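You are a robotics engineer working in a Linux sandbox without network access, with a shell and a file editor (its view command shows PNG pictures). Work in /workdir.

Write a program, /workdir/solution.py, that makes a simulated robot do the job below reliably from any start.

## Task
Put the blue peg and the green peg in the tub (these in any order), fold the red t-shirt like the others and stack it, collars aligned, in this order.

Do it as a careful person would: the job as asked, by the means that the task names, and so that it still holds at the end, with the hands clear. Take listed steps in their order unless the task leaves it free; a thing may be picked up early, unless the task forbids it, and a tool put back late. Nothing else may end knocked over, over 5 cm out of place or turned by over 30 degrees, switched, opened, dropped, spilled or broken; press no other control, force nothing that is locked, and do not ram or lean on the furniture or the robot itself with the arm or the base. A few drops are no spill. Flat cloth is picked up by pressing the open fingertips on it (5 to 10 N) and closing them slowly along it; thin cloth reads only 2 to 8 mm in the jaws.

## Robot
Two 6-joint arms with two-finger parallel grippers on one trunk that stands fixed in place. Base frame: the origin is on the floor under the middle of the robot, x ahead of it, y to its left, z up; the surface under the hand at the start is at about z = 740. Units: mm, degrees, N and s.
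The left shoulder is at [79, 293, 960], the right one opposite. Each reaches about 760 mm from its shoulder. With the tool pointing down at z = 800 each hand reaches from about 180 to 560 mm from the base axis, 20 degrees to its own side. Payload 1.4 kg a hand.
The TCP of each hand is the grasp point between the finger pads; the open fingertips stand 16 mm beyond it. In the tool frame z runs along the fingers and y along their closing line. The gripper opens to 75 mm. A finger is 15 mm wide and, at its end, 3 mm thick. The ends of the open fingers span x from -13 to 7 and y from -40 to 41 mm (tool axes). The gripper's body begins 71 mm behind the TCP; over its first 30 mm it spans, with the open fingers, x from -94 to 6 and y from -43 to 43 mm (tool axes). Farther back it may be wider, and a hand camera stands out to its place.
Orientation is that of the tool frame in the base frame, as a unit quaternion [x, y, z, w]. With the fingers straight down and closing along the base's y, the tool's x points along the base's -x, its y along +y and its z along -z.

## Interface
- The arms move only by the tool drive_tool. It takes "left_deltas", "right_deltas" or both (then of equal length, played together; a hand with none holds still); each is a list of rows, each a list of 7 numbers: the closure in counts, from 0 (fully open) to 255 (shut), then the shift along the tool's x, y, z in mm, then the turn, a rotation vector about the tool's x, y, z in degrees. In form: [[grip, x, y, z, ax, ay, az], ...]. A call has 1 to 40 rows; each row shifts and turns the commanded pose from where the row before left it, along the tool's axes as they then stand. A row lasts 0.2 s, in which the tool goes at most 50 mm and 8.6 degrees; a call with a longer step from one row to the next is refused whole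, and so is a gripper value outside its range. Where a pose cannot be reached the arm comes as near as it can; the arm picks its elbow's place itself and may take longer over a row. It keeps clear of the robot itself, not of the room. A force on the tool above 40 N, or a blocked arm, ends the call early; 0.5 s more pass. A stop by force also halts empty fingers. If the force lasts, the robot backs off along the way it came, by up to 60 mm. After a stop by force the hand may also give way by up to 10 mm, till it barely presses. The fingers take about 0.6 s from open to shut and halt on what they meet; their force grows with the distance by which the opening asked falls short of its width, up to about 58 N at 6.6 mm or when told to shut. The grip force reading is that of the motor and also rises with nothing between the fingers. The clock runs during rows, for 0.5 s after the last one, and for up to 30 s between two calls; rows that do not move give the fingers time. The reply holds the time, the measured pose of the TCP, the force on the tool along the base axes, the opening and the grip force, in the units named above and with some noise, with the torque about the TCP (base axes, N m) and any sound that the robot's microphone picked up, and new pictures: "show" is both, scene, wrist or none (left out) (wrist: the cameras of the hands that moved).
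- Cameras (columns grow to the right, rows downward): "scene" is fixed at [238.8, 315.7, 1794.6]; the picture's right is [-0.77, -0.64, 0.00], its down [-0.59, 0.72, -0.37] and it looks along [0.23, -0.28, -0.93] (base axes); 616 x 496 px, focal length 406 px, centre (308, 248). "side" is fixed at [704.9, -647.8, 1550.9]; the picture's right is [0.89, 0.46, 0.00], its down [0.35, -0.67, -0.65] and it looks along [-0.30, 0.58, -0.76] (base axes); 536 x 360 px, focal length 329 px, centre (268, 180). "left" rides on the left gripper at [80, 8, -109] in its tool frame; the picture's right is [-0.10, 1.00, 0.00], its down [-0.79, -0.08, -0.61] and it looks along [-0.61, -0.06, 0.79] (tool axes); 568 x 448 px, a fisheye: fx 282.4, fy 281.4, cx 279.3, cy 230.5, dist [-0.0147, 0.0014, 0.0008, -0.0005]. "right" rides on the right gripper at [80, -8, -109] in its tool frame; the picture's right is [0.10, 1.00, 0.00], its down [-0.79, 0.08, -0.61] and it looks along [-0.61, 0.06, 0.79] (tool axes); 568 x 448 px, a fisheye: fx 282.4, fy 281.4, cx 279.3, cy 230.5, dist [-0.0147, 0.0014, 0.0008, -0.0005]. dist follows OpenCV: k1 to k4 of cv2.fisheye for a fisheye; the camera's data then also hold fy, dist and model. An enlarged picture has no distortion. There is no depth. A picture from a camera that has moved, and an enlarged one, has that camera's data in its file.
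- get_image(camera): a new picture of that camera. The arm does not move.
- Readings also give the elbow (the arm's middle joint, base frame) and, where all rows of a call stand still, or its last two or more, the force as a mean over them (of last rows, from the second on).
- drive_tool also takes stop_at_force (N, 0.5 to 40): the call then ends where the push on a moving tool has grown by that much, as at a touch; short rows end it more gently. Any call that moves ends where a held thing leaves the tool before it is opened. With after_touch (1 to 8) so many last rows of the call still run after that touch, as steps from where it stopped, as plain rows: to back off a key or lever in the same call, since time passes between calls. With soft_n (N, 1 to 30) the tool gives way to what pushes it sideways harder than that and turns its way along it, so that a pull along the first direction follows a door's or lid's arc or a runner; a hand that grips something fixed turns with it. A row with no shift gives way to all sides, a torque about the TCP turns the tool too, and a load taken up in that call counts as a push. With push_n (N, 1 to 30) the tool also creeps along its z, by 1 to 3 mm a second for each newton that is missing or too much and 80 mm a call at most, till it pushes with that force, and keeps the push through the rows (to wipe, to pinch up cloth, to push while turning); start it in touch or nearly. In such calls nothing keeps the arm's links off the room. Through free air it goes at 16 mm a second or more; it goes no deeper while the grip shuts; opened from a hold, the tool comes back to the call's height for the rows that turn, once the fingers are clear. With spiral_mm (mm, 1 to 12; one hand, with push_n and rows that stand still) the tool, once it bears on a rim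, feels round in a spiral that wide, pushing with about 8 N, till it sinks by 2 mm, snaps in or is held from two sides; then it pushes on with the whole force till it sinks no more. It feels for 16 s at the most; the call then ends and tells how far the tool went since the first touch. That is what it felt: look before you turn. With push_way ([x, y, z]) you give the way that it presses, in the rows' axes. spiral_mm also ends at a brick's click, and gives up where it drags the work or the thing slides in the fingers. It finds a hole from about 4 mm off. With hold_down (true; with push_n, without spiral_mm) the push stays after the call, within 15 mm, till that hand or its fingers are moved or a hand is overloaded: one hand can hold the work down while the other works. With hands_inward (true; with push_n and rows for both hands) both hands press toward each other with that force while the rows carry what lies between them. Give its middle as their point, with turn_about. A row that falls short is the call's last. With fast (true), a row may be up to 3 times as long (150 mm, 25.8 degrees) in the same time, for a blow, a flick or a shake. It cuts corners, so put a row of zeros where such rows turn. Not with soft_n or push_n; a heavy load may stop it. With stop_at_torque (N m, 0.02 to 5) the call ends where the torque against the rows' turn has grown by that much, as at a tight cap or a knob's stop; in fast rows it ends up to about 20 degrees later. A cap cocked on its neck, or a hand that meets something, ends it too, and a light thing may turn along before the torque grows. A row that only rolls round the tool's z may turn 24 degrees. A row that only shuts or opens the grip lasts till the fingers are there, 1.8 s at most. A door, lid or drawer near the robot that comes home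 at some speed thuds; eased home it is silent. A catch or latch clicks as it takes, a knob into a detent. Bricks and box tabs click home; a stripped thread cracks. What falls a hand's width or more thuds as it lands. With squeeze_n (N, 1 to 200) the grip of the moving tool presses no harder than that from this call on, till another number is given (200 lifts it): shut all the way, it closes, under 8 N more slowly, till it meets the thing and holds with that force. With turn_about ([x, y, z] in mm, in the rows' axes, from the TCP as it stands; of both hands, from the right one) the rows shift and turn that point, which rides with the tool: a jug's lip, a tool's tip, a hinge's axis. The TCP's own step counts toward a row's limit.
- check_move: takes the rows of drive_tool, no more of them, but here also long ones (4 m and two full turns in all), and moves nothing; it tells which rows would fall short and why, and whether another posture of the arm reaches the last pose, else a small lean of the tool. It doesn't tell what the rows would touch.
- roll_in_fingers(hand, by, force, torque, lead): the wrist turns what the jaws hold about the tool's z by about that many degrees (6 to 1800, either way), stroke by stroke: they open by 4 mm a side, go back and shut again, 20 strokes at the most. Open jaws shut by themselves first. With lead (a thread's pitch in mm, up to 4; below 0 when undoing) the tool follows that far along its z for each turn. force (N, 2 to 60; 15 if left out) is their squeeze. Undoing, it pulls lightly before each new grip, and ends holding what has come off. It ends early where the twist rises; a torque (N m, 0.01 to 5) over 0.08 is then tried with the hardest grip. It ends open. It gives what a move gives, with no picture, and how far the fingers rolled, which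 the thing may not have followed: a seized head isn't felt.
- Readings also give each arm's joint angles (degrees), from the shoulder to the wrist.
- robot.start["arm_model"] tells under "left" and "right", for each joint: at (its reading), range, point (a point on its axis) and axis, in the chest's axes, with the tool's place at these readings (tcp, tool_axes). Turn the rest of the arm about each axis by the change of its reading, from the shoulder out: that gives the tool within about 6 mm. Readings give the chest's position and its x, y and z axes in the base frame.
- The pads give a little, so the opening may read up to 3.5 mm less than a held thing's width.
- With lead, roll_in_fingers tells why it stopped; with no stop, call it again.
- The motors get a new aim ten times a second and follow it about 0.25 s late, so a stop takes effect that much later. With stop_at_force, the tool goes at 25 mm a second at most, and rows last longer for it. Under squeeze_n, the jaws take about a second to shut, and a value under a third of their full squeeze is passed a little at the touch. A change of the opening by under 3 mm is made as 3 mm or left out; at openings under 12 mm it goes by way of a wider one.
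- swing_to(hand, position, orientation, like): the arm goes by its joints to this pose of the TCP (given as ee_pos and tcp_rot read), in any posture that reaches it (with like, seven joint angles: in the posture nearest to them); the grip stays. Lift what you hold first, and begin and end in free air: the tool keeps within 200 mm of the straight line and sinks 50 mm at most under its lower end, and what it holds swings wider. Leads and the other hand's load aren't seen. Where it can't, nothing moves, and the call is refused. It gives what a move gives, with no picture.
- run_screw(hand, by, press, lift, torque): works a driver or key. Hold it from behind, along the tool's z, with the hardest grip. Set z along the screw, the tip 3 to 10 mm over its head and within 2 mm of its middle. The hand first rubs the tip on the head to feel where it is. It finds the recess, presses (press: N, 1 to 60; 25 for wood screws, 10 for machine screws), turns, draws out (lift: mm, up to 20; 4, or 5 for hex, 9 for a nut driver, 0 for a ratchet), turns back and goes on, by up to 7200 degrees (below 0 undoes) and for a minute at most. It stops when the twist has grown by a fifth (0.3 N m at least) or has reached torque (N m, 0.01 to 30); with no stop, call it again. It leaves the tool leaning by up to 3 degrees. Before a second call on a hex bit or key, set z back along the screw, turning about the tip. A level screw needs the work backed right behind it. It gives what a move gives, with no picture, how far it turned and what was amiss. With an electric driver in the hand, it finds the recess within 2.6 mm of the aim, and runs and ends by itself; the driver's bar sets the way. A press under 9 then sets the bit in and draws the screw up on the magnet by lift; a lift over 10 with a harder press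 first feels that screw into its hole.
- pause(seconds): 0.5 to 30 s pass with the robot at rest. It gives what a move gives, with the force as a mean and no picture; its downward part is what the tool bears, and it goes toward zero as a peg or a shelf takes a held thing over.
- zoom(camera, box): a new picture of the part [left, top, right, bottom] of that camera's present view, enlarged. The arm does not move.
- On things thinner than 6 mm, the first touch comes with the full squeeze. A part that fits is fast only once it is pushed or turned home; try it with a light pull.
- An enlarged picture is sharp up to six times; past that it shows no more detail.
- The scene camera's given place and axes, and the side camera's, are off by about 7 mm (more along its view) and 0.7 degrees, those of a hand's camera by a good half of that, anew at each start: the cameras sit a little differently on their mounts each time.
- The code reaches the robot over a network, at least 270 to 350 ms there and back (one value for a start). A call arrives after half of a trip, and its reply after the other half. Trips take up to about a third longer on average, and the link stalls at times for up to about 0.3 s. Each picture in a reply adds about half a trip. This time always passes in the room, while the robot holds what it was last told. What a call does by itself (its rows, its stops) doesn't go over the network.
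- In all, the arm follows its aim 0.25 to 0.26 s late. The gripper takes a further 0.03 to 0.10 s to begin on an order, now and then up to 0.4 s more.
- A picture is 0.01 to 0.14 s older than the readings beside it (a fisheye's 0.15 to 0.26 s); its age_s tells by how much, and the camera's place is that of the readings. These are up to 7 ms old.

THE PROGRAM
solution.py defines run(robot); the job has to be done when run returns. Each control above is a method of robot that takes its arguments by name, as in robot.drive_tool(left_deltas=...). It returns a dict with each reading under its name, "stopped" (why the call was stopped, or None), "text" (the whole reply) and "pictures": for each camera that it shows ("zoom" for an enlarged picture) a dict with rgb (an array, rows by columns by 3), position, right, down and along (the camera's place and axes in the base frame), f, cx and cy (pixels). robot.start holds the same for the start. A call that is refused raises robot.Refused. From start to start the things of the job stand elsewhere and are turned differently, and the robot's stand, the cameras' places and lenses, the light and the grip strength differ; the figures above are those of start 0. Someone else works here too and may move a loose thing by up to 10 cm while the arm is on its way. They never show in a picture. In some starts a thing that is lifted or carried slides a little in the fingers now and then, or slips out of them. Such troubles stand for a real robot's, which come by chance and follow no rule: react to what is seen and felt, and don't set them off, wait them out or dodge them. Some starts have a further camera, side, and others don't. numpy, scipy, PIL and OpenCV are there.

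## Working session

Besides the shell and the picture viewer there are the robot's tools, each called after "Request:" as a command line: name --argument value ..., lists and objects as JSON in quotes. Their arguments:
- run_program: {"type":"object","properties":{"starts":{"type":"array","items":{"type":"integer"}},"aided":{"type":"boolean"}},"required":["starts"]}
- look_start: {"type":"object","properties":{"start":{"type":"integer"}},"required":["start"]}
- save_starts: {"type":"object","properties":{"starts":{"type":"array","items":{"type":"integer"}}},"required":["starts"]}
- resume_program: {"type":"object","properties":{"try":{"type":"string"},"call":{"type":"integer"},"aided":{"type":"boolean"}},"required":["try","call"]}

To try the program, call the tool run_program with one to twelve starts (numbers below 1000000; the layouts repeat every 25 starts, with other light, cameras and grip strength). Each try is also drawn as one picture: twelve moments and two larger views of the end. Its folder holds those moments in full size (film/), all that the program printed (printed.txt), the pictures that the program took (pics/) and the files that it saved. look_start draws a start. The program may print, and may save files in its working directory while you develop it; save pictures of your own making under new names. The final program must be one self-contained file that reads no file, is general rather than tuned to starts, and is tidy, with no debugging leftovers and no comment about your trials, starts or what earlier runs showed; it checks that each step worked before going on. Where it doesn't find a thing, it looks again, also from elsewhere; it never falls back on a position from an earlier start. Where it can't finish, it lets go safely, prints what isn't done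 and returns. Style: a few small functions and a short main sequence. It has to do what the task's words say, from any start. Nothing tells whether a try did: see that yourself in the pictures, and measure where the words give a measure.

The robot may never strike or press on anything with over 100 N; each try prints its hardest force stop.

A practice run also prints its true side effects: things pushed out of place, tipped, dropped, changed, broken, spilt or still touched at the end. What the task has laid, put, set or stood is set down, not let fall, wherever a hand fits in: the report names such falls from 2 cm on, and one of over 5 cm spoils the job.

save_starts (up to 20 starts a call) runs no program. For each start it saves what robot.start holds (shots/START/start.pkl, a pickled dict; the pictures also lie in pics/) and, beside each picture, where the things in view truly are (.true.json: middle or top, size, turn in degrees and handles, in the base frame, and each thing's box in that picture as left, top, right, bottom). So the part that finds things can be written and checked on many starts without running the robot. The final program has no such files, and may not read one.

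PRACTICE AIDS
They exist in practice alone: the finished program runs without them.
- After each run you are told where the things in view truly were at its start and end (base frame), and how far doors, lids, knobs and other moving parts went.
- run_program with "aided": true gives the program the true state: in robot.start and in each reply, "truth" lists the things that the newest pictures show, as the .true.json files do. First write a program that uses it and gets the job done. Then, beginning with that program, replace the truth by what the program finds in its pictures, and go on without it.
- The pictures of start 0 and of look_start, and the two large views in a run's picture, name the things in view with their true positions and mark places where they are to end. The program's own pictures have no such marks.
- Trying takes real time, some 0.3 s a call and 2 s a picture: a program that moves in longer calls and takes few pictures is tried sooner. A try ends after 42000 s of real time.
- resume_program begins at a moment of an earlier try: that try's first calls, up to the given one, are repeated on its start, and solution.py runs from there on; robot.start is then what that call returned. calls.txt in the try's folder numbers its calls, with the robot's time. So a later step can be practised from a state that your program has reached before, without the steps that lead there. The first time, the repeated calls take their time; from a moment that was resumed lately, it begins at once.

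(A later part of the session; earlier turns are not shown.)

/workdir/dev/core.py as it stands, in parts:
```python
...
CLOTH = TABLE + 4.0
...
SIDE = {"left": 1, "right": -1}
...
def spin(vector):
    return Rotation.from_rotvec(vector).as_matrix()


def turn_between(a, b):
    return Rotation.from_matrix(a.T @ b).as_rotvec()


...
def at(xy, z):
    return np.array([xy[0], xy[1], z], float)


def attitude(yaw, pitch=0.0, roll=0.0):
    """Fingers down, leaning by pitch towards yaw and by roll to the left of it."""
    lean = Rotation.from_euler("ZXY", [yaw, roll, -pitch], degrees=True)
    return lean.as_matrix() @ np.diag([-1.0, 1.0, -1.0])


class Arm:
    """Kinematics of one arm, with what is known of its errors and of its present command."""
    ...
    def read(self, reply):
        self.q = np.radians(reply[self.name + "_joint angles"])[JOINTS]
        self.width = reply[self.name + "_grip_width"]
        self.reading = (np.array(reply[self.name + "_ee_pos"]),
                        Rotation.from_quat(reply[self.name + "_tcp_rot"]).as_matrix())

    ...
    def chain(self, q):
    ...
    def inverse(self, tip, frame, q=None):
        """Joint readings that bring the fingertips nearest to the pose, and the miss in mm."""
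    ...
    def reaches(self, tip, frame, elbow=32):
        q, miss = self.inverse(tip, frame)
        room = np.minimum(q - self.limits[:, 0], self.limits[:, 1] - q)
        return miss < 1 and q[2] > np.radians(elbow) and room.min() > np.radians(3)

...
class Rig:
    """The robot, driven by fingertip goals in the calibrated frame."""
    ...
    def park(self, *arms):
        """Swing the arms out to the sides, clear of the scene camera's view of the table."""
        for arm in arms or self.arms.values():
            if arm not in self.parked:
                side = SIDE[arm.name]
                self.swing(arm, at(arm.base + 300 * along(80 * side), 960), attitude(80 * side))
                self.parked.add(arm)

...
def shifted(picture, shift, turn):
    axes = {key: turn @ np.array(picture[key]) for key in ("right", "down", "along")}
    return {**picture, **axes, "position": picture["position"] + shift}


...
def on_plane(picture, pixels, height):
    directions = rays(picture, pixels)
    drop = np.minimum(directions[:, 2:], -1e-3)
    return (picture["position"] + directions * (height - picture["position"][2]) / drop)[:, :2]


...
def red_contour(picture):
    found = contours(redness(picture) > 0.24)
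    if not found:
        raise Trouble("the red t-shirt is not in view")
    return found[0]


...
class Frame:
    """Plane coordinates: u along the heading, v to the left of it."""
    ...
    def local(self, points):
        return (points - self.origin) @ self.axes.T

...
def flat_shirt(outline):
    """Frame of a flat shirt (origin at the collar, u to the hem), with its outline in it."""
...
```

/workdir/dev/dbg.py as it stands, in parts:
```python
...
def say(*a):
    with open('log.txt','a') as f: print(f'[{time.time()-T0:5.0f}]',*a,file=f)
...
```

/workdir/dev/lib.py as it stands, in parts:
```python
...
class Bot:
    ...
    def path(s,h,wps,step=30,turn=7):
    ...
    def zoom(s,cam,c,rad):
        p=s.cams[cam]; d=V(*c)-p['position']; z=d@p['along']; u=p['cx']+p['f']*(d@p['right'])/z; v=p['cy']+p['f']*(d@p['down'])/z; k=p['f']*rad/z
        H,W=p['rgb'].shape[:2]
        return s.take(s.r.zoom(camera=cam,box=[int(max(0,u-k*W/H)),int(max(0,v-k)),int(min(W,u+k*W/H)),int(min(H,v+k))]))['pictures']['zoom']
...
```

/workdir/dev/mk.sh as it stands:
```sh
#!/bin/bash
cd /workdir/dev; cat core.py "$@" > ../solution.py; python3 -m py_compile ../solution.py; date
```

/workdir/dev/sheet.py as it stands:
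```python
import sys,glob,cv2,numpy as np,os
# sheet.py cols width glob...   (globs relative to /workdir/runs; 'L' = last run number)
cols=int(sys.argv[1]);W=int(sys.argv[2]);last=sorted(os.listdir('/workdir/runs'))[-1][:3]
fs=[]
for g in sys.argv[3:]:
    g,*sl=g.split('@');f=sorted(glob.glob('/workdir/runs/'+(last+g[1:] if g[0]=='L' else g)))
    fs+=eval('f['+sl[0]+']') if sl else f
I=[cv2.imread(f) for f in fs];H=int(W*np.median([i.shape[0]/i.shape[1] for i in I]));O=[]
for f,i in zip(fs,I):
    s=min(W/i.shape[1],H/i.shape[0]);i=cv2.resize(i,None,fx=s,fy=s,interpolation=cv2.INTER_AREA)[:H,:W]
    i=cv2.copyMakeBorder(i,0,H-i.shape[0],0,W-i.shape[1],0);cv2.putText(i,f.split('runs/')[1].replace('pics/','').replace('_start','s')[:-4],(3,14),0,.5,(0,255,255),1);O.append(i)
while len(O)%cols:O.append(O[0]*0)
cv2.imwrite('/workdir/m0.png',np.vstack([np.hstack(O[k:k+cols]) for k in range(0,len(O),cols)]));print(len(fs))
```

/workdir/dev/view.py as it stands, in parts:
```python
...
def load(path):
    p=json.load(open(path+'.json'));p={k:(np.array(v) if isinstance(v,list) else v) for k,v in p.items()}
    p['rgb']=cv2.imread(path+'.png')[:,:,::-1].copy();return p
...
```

View /workdir/m0.png

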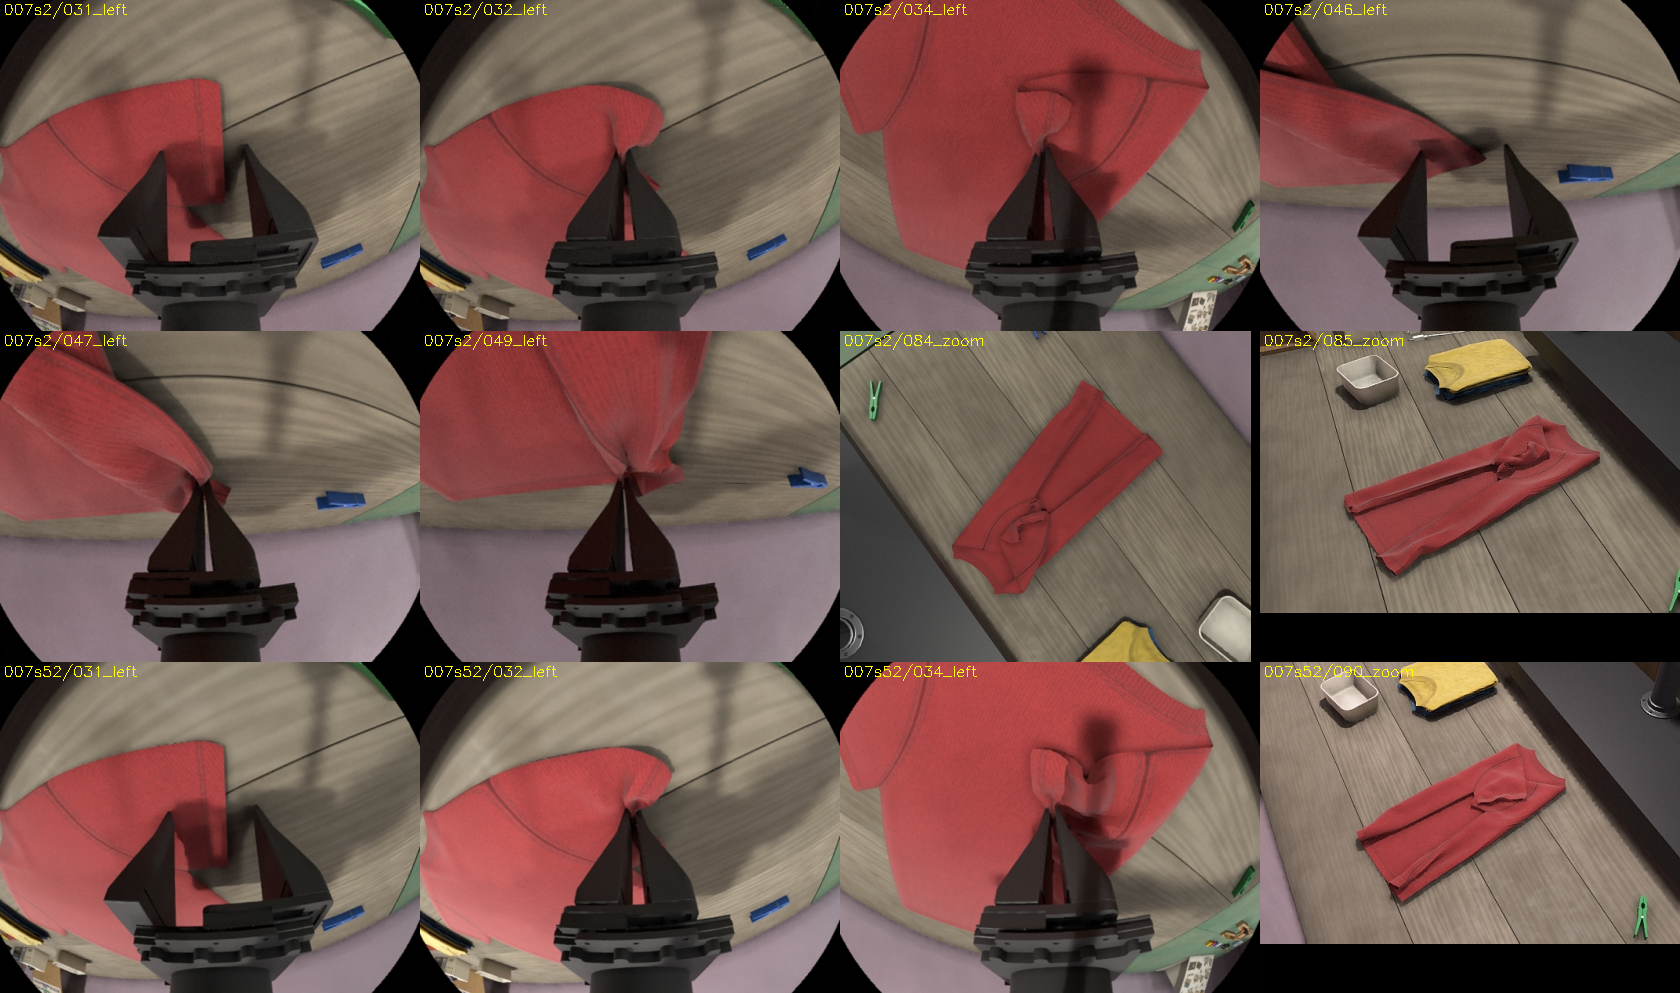

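```bash
cd /workdir; python3 - <<'E'
import json,glob
for s in range(13):
    T={}
    for f in glob.glob(f'shots/{s}/pics/*.true.json'):
        for t in json.load(open(f))['things']: T[t['name']]=t
    r=T['red t-shirt'];y=T.get('folded yellow t-shirt');b=T.get('folded blue t-shirt');t=T['tub']
    g=lambda o:(int(o['centre'][0]),int(o['centre'][1]),int(o['yaw']+90))
    print(s,'neck',r['neck'][:2],'mid',r['centre'][:2],'yellow',g(y),'blue',g(b),'tub',g(t),'pegs',g(T['blue peg']),g(T['green peg']))
E
python3 - <<'E'
import sys,pickle,numpy as np
sys.path.insert(0,'/workdir/dev')
from core import *
st=pickle.load(open('/workdir/shots/0/start.pkl','rb'))
a=Arm('right',st); print(np.degrees(a.limits).round(), a.points.round(), a.tcp)
for z in (790,900,1030):
  for p in (-30,0,30,60):
    print(z,p,[r for r in range(100,760,10) if a.reaches(at(a.base+[r,0],z),attitude(0,p),25)][::1][:1],[r for r in range(100,760,10) if a.reaches(at(a.base+[r,0],z),attitude(0,p),25)][-1:],end=' | ')
  print()
E
```

```text
0 neck [241.0, 17.0] mid [444.0, 15.0] yellow (339, -402, 4) blue (352, -407, 1) tub (601, -387, 7) pegs (430, 394, 49) (560, 404, 38)
[[-148.  173.]
 [ -88.  118.]
 [   2.  175.]
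 [ -88.   88.]
 [   2.  178.]
 [-118.  118.]] [[  60. -300.  919.]
 [  77. -289.  960.]
 [ 147. -244. 1210.]
 [ 358. -107. 1192.]
 [ 392.  -85. 1118.]
 [ 359. -106. 1082.]] [ 316.8 -107.3  950.8]
790 -30 [100] [320] | 790 0 [100] [480] | 790 30 [180] [610] | 790 60 [320] [730] | 
900 -30 [100] [210] | 900 0 [100] [430] | 900 30 [100] [580] | 900 60 [200] [720] | 
1030 -30 [] [] | 1030 0 [] [] | 1030 30 [100] [510] | 1030 60 [100] [670] | Traceback (most recent call last):
  File "<stdin>", line 6, in <module>
KeyError: 'tub'
```

```bash
cd /workdir; python3 - <<'E'
import json,glob
for s in range(13):
    T={}
    for f in glob.glob(f'shots/{s}/pics/*.true.json'):
        for t in json.load(open(f))['things']: T[t['name']]=t
    r=T['red t-shirt'];y=T.get('folded yellow t-shirt');b=T.get('folded blue t-shirt');t=T['peg tub']
    g=lambda o:o and (int((o.get('centre') or o['top'])[0]),int((o.get('centre') or o['top'])[1]),int(o['yaw']+90))
    print(s,'neck',r['neck'][:2],'yellow',g(y),'blue',g(b),'tub',g(t),'pegs',g(T['blue peg']),g(T['green peg']))
E
```

```text
0 neck [241.0, 17.0] yellow (339, -402, 4) blue (352, -407, 1) tub (601, -387, 7) pegs (430, 394, 49) (560, 404, 38)
1 neck [199.0, -49.0] yellow (276, -421, -1) blue (287, -430, -3) tub (574, -357, 34) pegs (649, 306, 232) (241, 252, 42)
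2 neck [192.0, -35.0] yellow (298, -392, 3) blue (310, -398, 1) tub (533, -441, 15) pegs (598, 302, 175) (237, 354, -40)
3 neck [238.0, -35.0] yellow (355, -392, 20) blue (368, -393, 17) tub (647, -342, 17) pegs (470, 269, -47) (444, 348, 249)
4 neck [206.0, 78.0] yellow (289, -352, 10) blue (302, -351, 7) tub (543, -225, -8) pegs (359, 389, 256) (628, 434, 174)
5 neck [197.0, 88.0] yellow (272, -333, -2) blue (282, -344, -5) tub (570, -248, 11) pegs (537, 463, 156) (317, 401, 195)
6 neck [273.0, 16.0] yellow None blue None tub (632, -323, 29) pegs (425, 323, -83) (512, 251, 107)
7 neck [197.0, 45.0] yellow (319, -392, 0) blue (330, -400, -2) tub (577, -380, -25) pegs (377, 379, -1) (468, 396, 121)
8 neck [223.0, -17.0] yellow (291, -449, 12) blue (305, -448, 10) tub (552, -446, -20) pegs (493, 428, 96) (461, 305, 22)
9 neck [243.0, 14.0] yellow (311, -453, -2) blue None tub (615, -415, 30) pegs (570, 273, -73) (419, 371, 174)
10 neck [252.0, -12.0] yellow (342, -431, 6) blue (356, -434, 4) tub (611, -296, -8) pegs (411, 264, 234) (559, 330, 222)
11 neck [270.0, 25.0] yellow (327, -391, 11) blue (340, -390, 8) tub (700, -394, -12) pegs (496, 265, 123) (516, 401, 265)
12 neck [183.0, -75.0] yellow (290, -488, 23) blue (302, -491, 20) tub (635, -388, -19) pegs (476, 258, -31) (372, 262, 119)
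```

```bash
cd /workdir/dev; cat > e7.py <<'E'

def probe(rig,poses):
    d={}
    for arm,(tip,fr) in poses.items():
        q,miss=arm.inverse(tip,fr)
        if miss>2: return 'IK'
        tcp,ax=arm.chain(q)[:2]; p,R=arm.command
        d[arm.name+'_deltas']=[[0,*(R.T@(tcp-p)).tolist(),*np.degrees(turn_between(R,ax)).tolist()]]
    return rig.robot.check_move(**d)['text']

def experiment(robot):
    rig=Rig(robot); first=True
    for x,z in ((220,745),(220,1000),(450,765),(600,765)):
        for yaw,pitch,roll in ((0,10,0),(30,20,0),(60,20,0),(60,35,0),(90,10,0),(90,25,0),(90,40,0),(90,25,20),(90,25,-20),(-90,-20,0)):
            best=None
            for v in (130,110,95,85,75,65,55):
                t=probe(rig,{a:(np.array([x,v*SIDE[a.name],z]),attitude(-yaw*SIDE[a.name],pitch,roll*SIDE[a.name])) for a in rig.arms.values()})
                if first: say(t); first=False
                if t=='IK' or 'other arm' in t or 'short by' in t: break
                best=v
            say(x,z,(yaw,pitch,roll),best,t[t.find('(')-5:][:70] if t!='IK' else t)
E
./mk.sh dbg.py e7.py
```

```text
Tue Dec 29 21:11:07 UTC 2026
```

Request:
run_program --starts '[2]'

```text
start 2: the program ran to its end; ended at 59 s after 157 calls; force stops 0; side effects: none; picture: runs/008_start2/film.png
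truly, at the start (base frame, mm): blue peg middle [598.0, 302.0, 747.0], turned 85.0 degrees; peg tub top [533.0, -441.0, 744.0], turned -75.0 degrees; green peg middle [237.0, 354.0, 747.0], turned -130.0 degrees; red t-shirt middle [393.0, -10.0, 742.0], its own corners (two of the hem, then the upper outer ends) [[602.0, 184.0, 742.0], [643.0, -146.0, 742.0], [310.0, -274.0, 743.0], [248.0, 226.0, 743.0]], the middle of its top edge [192.0, -35.0, 742.0], 100% lying open; folded yellow t-shirt middle [298.0, -392.0, 771.0], turned -87.0 degrees; folded blue t-shirt middle [310.0, -398.0, 750.0], turned -89.0 degrees; black key stem middle [320.0, 795.0, 764.0], turned -90.0 degrees; brass contact rail middle [385.0, 777.0, 755.0], turned -90.0 degrees; black key stem middle [320.0, 830.0, 764.0], turned -90.0 degrees; black key stem middle [320.0, 865.0, 764.0], turned -90.0 degrees; tub middle [533.0, -441.0, 765.0], turned -75.0 degrees
truly, at the end (base frame, mm): blue peg middle [598.0, 302.0, 747.0], turned 85.0 degrees; peg tub top [533.0, -441.0, 744.0], turned -75.0 degrees; green peg middle [237.0, 354.0, 747.0], turned -130.0 degrees; red t-shirt middle [393.0, -10.0, 742.0], its own corners (two of the hem, then the upper outer ends) [[602.0, 184.0, 742.0], [643.0, -146.0, 742.0], [310.0, -274.0, 743.0], [248.0, 226.0, 743.0]], the middle of its top edge [192.0, -35.0, 742.0], 100% lying open; folded yellow t-shirt middle [298.0, -392.0, 771.0], turned -87.0 degrees; folded blue t-shirt middle [310.0, -398.0, 750.0], turned -89.0 degrees; black key stem middle [320.0, 795.0, 764.0], turned -90.0 degrees; brass contact rail middle [385.0, 777.0, 755.0], turned -90.0 degrees; black key stem middle [320.0, 830.0, 764.0], turned -90.0 degrees; black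 key stem middle [320.0, 865.0, 764.0], turned -90.0 degrees; tub middle [533.0, -441.0, 765.0], turned -75.0 degrees
```

```bash
cd /workdir; cut -c9-330 runs/008_start2/log.txt
```

```text
left hand would fall short: row 1 (row 1: the arm would meet the robot's body; short by 216.0 mm and 6.0 degrees; no clear posture reaches the last pose from here; it does with the tool turned by [-10.0, 11.0, -2.0] degrees about the base axes)
nd would fall short: row 1 (row 1: the arm would meet the robot's body; short by 12.0 mm and 0.0 degrees; no clear posture reaches the last pose from here; it does with the tool turned by [-10.0, 11.0, -2.0] degrees about the base axes)
220 745 (0, 10, 0) None ow 1 (row 1: the arm would meet the robot's body; short by 216.0 mm an
220 745 (30, 20, 0) None ow 1 (row 1: the arm would meet the robot's body; short by 196.0 mm an
220 745 (60, 20, 0) None ow 1 (row 1: the arm would meet the robot's body; short by 86.0 mm and
220 745 (60, 35, 0) None ow 1 (row 1: the arm would meet the robot's body; short by 104.0 mm an
220 745 (90, 10, 0) None ow 1 (row 1: the arm would meet the robot's body; short by 84.0 mm and
220 745 (90, 25, 0) None ow 1 (row 1: the arm would meet the robot's body; short by 92.0 mm and
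220 745 (90, 40, 0) None ow 1 (row 1: the arm would meet the robot's body; short by 101.0 mm an
220 745 (90, 25, 20) None ow 1 (row 1: the arm would meet the robot's body; short by 139.0 mm an
220 745 (90, 25, -20) 55  reach
220 745 (-90, -20, 0) None ow 1 (row 1: the arm would meet the robot's body; short by 59.0 mm and
220 1000 (0, 10, 0) 95 ow 1 (row 1: the arm would meet the other arm; short by 9.0 mm and 0.0
220 1000 (30, 20, 0) 85 ow 1 (row 1: the arm would meet the other arm; short by 13.0 mm and 1.
220 1000 (60, 20, 0) 75 ow 1 (row 1: the arm would meet the other arm; short by 16.0 mm and 2.
220 1000 (60, 35, 0) 55  reach
220 1000 (90, 10, 0) 110 ow 1 (row 1: the arm would meet the other arm; short by 18.0 mm and 4.
220 1000 (90, 25, 0) 55  reach
220 1000 (90, 40, 0) 55  reach
220 1000 (90, 25, 20) 55  reach
220 1000 (90, 25, -20) 55  reach
220 1000 (-90, -20, 0) 130 IK
450 765 (0, 10, 0) 75 ow 1 (row 1: the arm would meet the other arm; short by 16.0 mm and 0.
450 765 (30, 20, 0) 65 ow 1 (row 1: the arm would meet the other arm; short by 16.0 mm and 1.
450 765 (60, 20, 0) 55  reach
450 765 (60, 35, 0) 55  reach
450 765 (90, 10, 0) 85 ow 1 (row 1: the arm would meet the other arm; short by 24.0 mm and 4.
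450 765 (90, 25, 0) 55  reach
450 765 (90, 40, 0) 55  reach
450 765 (90, 25, 20) 55  reach
450 765 (90, 25, -20) 55  reach
450 765 (-90, -20, 0) 55  reach
600 765 (0, 10, 0) None IK
600 765 (30, 20, 0) 85 IK
600 765 (60, 20, 0) 130 IK
600 765 (60, 35, 0) 55  reach
600 765 (90, 10, 0) None IK
600 765 (90, 25, 0) None IK
600 765 (90, 40, 0) 130 IK
600 765 (90, 25, 20) 55  reach
600 765 (90, 25, -20) None IK
600 765 (-90, -20, 0) None IK
```

```bash
cd /workdir/dev; cat > e7.py <<'E'

def probe(rig,routes):
    d={}
    for arm,poses in routes.items():
        p,R=arm.command; rows=[]
        for tip,fr in poses:
            q,miss=arm.inverse(tip,fr)
            if miss>2: return 'IK'
            tcp,ax=arm.chain(q)[:2]
            rows.append([0,*(R.T@(tcp-p)).tolist(),*np.degrees(turn_between(R,ax)).tolist()]); p,R=tcp,ax
        d[arm.name+'_deltas']=rows
    return rig.robot.check_move(**d)['text']

def experiment(robot):
    import re
    rig=Rig(robot); rig.park(rig.left); a=rig.right
    for y,z in ((-75,742),(-400,785),(-490,785)):
        say('--',y,z)
        for yaw,pitch,roll in ((0,0,0),(0,20,0),(0,-20,0),(45,0,0),(45,20,0),(60,35,0),(90,0,0),(90,25,0),(90,25,-10),(90,25,-20),(90,25,20),(-90,0,0),(-90,-20,0),(-90,0,20),(-45,0,0),(-50,0,30)):
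            fr=attitude(yaw,pitch,-roll)
            xs=[x for x in range(330,129,-10)]
            while xs and a.inverse(np.array([xs[-1],y,z]),fr)[1]>2: xs.pop()
            if not xs or xs[0]!=330: continue
            t=probe(rig,{a:[(np.array([330,y,z+60]),fr)]+[(np.array([x,y,z]),fr) for x in xs]})
            m=re.search(r'row (\d+): ([^;]*)',t)
            say((yaw,pitch,roll),(xs[0]-10*(int(m[1])-3),m[2][-18:]) if m else ('ok',xs[-1],t[:20]))
E
./mk.sh dbg.py e7.py
```

```text
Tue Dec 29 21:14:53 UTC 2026
```

Request:
run_program --starts '[2]'

```text
start 2: the program ran to its end; ended at 19 s after 42 calls; force stops 0; side effects: none; picture: runs/009_start2/film.png
truly, at the start (base frame, mm): blue peg middle [598.0, 302.0, 747.0], turned 85.0 degrees; peg tub top [533.0, -441.0, 744.0], turned -75.0 degrees; green peg middle [237.0, 354.0, 747.0], turned -130.0 degrees; red t-shirt middle [393.0, -10.0, 742.0], its own corners (two of the hem, then the upper outer ends) [[602.0, 184.0, 742.0], [643.0, -146.0, 742.0], [310.0, -274.0, 743.0], [248.0, 226.0, 743.0]], the middle of its top edge [192.0, -35.0, 742.0], 100% lying open; folded yellow t-shirt middle [298.0, -392.0, 771.0], turned -87.0 degrees; folded blue t-shirt middle [310.0, -398.0, 750.0], turned -89.0 degrees; black key stem middle [320.0, 795.0, 764.0], turned -90.0 degrees; brass contact rail middle [385.0, 777.0, 755.0], turned -90.0 degrees; black key stem middle [320.0, 830.0, 764.0], turned -90.0 degrees; black key stem middle [320.0, 865.0, 764.0], turned -90.0 degrees; tub middle [533.0, -441.0, 765.0], turned -75.0 degrees
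truly, at the end (base frame, mm): blue peg middle [598.0, 302.0, 747.0], turned 85.0 degrees; peg tub top [533.0, -441.0, 744.0], turned -75.0 degrees; green peg middle [237.0, 354.0, 747.0], turned -130.0 degrees; red t-shirt middle [393.0, -10.0, 742.0], its own corners (two of the hem, then the upper outer ends) [[602.0, 184.0, 742.0], [643.0, -146.0, 742.0], [310.0, -274.0, 743.0], [248.0, 226.0, 743.0]], the middle of its top edge [192.0, -35.0, 742.0], 100% lying open; folded yellow t-shirt middle [298.0, -392.0, 771.0], turned -87.0 degrees; folded blue t-shirt middle [310.0, -398.0, 750.0], turned -89.0 degrees; black key stem middle [320.0, 795.0, 764.0], turned -90.0 degrees; black key stem middle [320.0, 830.0, 764.0], turned -90.0 degrees; brass contact rail middle [385.0, 777.0, 755.0], turned -90.0 degrees; black key stem middle [320.0, 865.0, 764.0], turned -90.0 degrees; black key stem middle [320.0, 900.0, 764.0], turned -90.0 degrees; tub middle [533.0, -441.0, 765.0], turned -75.0 degrees
```

```bash
cd /workdir; cut -c9-330 runs/009_start2/log.txt | tr '\n' ';'; python3 dev/sheet.py 2 700 '007_start2/pics/000_side.png' '007_start2/film/*@4:5'
```

```text
-- -75 742;(0, 0, 0) (170, "t the robot's body");(0, 20, 0) (310, "t the robot's body");(0, -20, 0) (150, "t the robot's body");(45, 0, 0) (220, "t the robot's body");(45, 20, 0) (270, "t the robot's body");(60, 35, 0) (250, "t the robot's body");(90, 0, 0) (230, "t the robot's body");(90, 25, 0) (230, "t the robot's body");(90, 25, -10) (220, "t the robot's body");(90, 25, -20) (210, "t the robot's body");(90, 25, 20) (270, "t the robot's body");(-90, -20, 0) ('ok', 300, 'every row is in reac');(-90, 0, 20) ('ok', 320, 'every row is in reac');(-45, 0, 0) (210, "t the robot's body");(-50, 0, 30) (190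, "t the robot's body");-- -400 785;(0, 0, 0) (170, "t the robot's body");(0, 20, 0) (220, "t the robot's body");(0, -20, 0) (170, "t the robot's body");(45, 0, 0) (220, "t the robot's body");(45, 20, 0) (230, "t the robot's body");(60, 35, 0) (250, "t the robot's body");(90, 0, 0) (230, "t the robot's body");(90, 25, -10) ('ok', 300, 'every row is in reac');(90, 25, -20) ('ok', 240, 'every row is in reac');(-90, 0, 0) (230, "t the robot's body");(-90, -20, 0) (230, "t the robot's body");(-90, 0, 20) (200, "t the robot's body");(-45, 0, 0) (210, "t the robot's body");(-50, 0, 30) (200, "t the robot's body");-- -490 785;(0, 0, 0) (170, "t the robot's body");(0, 20, 0) (200, "t the robot's body");(0, -20, 0) (150, "t the robot's body");(45, 0, 0) (200, "t the robot's body");(45, 20, 0) (190, "t the robot's body");(60, 35, 0) ('ok', 280, 'every row is in reac');(90, 0, 0) ('ok', 330, 'every row is in reac');(-90, 0, 0) ('ok', 130, 'every row is in reac');(-90, -20, 0) ('ok', 130, 'every row is in reac');(-90, 0, 20) ('ok', 130, 'every row is in reac');(-45, 0, 0) ('ok', 130, 'every row is in reac');(-50, 0, 30) ('ok', 130, 'every row is in reac');2
```

View /workdir/m0.png

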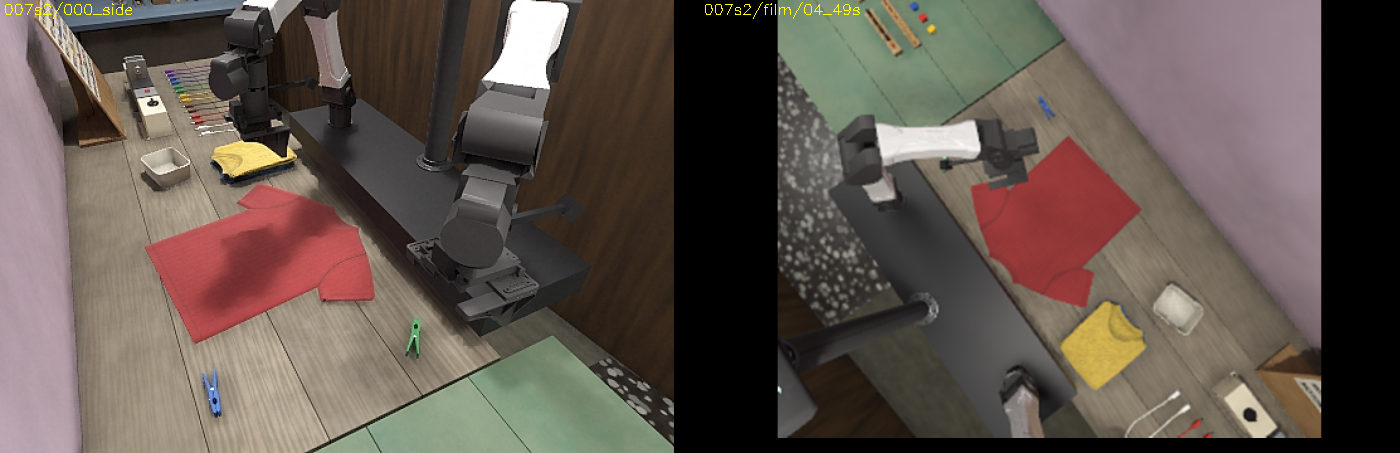

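```bash
cd /workdir/dev; cat >> core.py <<'E'


def follow(frame, marks, outline):
    """Move the frame so that the marks (in its coordinates) lie on the outline again."""
    tree = cKDTree(outline)

    def misses(x):
        moved = Frame(frame.origin + x[:2], frame.yaw + x[2] / 4)
        return np.r_[tree.query(moved.origin + marks @ moved.axes, k=2)[0].mean(1), 0.05 * x]

    x = np.zeros(3)
    for scale in (10.0, 2.0):
        x = least_squares(misses, x + 1e-3, loss="cauchy", f_scale=scale, x_scale=5, diff_step=None).x
    return Frame(frame.origin + x[:2], frame.yaw + x[2] / 4)
E
cat > a5.py <<'E'
import sys,glob,json,re
sys.path.insert(0,'/workdir/dev')
from core import *
np.set_printoptions(precision=0,suppress=True,linewidth=200)
def load(f,err=np.zeros(6)):
    j=json.load(open(f[:-4]+'.json')); p={k:(np.array(v) if isinstance(v,list) else v) for k,v in j.items()}; p['rgb']=cv2.imread(f)[:,:,::-1]
    return shifted(p,err[:3],spin(err[3:]))
if __name__=='__main__':
  for d in sorted(glob.glob('/workdir/runs/'+sys.argv[1]+'_*')):
    err=np.array(eval(open(d+'/state_cal.txt').read())['scene_error'])
    P=[load(f,err) for f in sorted(glob.glob(d+'/pics/*zoom.png'))]; P=[p for p in P if np.linalg.norm(p['position']-P[0]['position'])<30]
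    sh,loc=flat_shirt(on_plane(P[1],red_contour(P[1]),CLOTH)); L=loc[:,0].max(); print(d[-9:]); f=sh
    for i,p in enumerate(P[2:]):
        o=on_plane(p,red_contour(p),CLOTH+2); u,v=loc.T
        keep=((u<40)&(abs(v)<60))|((u>L-12)&(abs(v)<60))
        if i<2: keep|=v<0
        f=follow(f,loc[keep][::2],o); l=f.local(o)
        print(i,sh.local(f.origin),round(f.yaw-sh.yaw,1),*[np.array([ (s*l[abs(l[:,0]-u)<4,1]).max() for u in (35,100,160,220,280,340,400,430)]) for s in (1,-1)])
E
python3 a5.py 007
```

```text
_start102
_start127
0 [-1. -0.] 0.1 [ 90.  92.  90.  92.  93. 116. 152. 133.] [134. 251. 232. 166. 166. 166. 166. 165.]
07_start2
0 [ 1. 11.] -1.4 [ 78.  79.  80.  80.  82. 119. 154. 114.] [132. 251. 232. 166. 166. 165. 164. 164.]
1 [ 2. 12.] -1.6 [ 76.  81.  84.  89.  94.  98. 101. 111.] [134. 251. 233. 167. 166. 165. 164. 163.]
2 [  3. -11.] 2.9 [76. 78. 80. 84. 88. 91. 90. 96.] [ 96.  86.  92.  96. 100. 142. 167. 108.]
3 [ 13. -21.] 5.5 [75. 79. 81. 85. 88. 91. 89. 96.] [ 93.  88.  95. 100. 107. 114. 119. 124.]
7_start27
0 [2. 1.] 1.1 [ 92. 193. 243. 192. 134. 118.  94.  91.] [129. 252. 229. 166. 166. 165. 165. 165.]
1 [3. 3.] 0.6 [76. 81. 85. 89. 95. 96. 93. 92.] [124. 252. 228. 167. 166. 165. 164. 164.]
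2 [ 13. -14.] 3.2 [ 81.  90.  96. 100. 104. 102.  97.  98.] [101. 193. 218. 165. 110.  98.  92.  88.]
3 [ 13. -19.] 4.0 [ 82.  91.  97. 102. 103. 101.  96.  96.] [ 60.  75.  85.  94.  99. 100. 100.  99.]
7_start52
0 [-0.  8.] -0.6 [ 78.  83.  83.  80. 111. 141. 159.  79.] [132. 251. 230. 166. 165. 164. 163. 162.]
1 [-1.  8.] -0.3 [81. 85. 87. 87. 87. 87. 86. 83.] [124. 253. 230. 167. 166. 165. 163. 162.]
2 [9. 8.] 3.9 [69. 70. 69. 67. 65. 62. 55. 52.] [105. 110. 112. 117. 129. 144. 157.  51.]
3 [ 19. -11.] 1.8 [ 78.  86.  90.  95.  98. 100. 102. 103.] [92. 94. 95. 95. 95. 95. 85. 81.]
7_start77
0 [2. 3.] 0.9 [101. 201. 242. 191. 136. 123. 101.  89.] [133. 255. 232. 167. 167. 166. 166. 166.]
1 [3. 8.] 0.0 [ 82.  87.  89.  92.  95. 111. 123. 126.] [130. 255. 232. 168. 167. 167. 166. 165.]
2 [15.  2.] 0.7 [ 80.  88.  92.  97. 101. 113. 127. 130.] [119. 207. 228. 176. 124. 114. 104. 104.]
3 [16. -5.] 1.1 [ 81.  90.  95. 100. 105. 118. 132. 136.] [ 79.  89.  93.  99. 100.  99. 103. 103.]
```

```bash
cd /workdir; grep -E 'press|shut' runs/007_start127/log.txt | cut -c16-130; python3 dev/sheet.py 5 330 '007_start127/pics/*left.png@10:16' '007_start52/pics/*left.png@10:14'
```

```text
press l goal [305.6 205.7 741. ] off [-0.   0.  -3.5] rot [-0.1  0.1  0.4] F [ 0.5 -0.3  6.7] w 50.1 
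shut l goal [293.2 179.5 741. ] off [1.  1.7 0.4] rot [-0.2  0.  -0.3] F [ 4.6 -0.2 -1. ] w 2.0 
press l goal [549.9 157.7 743.8] off [-3.6 -0.6 -4.8] rot [-0.3  0.8  0.1] F [ 0.4 -0.9  6.6] w 49.8 
shut l goal [553.3 129.  743.8] off [-11.3  12.1  -7.7] rot [-3.5  2.   0.4] F [-3.7  1.5 -0.2] w 0.0 
press l goal [550.4 153.8 743.8] off [-3.6  2.4 -5.1] rot [-0.6  0.9  0.3] F [ 0.9 -0.5 10.8] w 57.7 
shut l goal [554.3 121.  743.8] off [-9.7 15.4 -5.2] rot [-3.7  2.1  0.5] F [-5.9  1.4  1.9] w 0.0 
press l goal [550.8 149.8 743.8] off [-3.8  0.9 -5.3] rot [-0.4  0.8  0.5] F [ 1.2 -0.7 14. ] w 65.5 
shut l goal [555.2 113.1 743.8] off [-7.4 15.5 -6.6] rot [-3.6  1.3  0. ] F [-4.2  3.1  2. ] w 0.0 
rig,own,W(k[0]-22,k[1]),D([0,1]),f0,gap,bite,press); vg=half-bite
10
```

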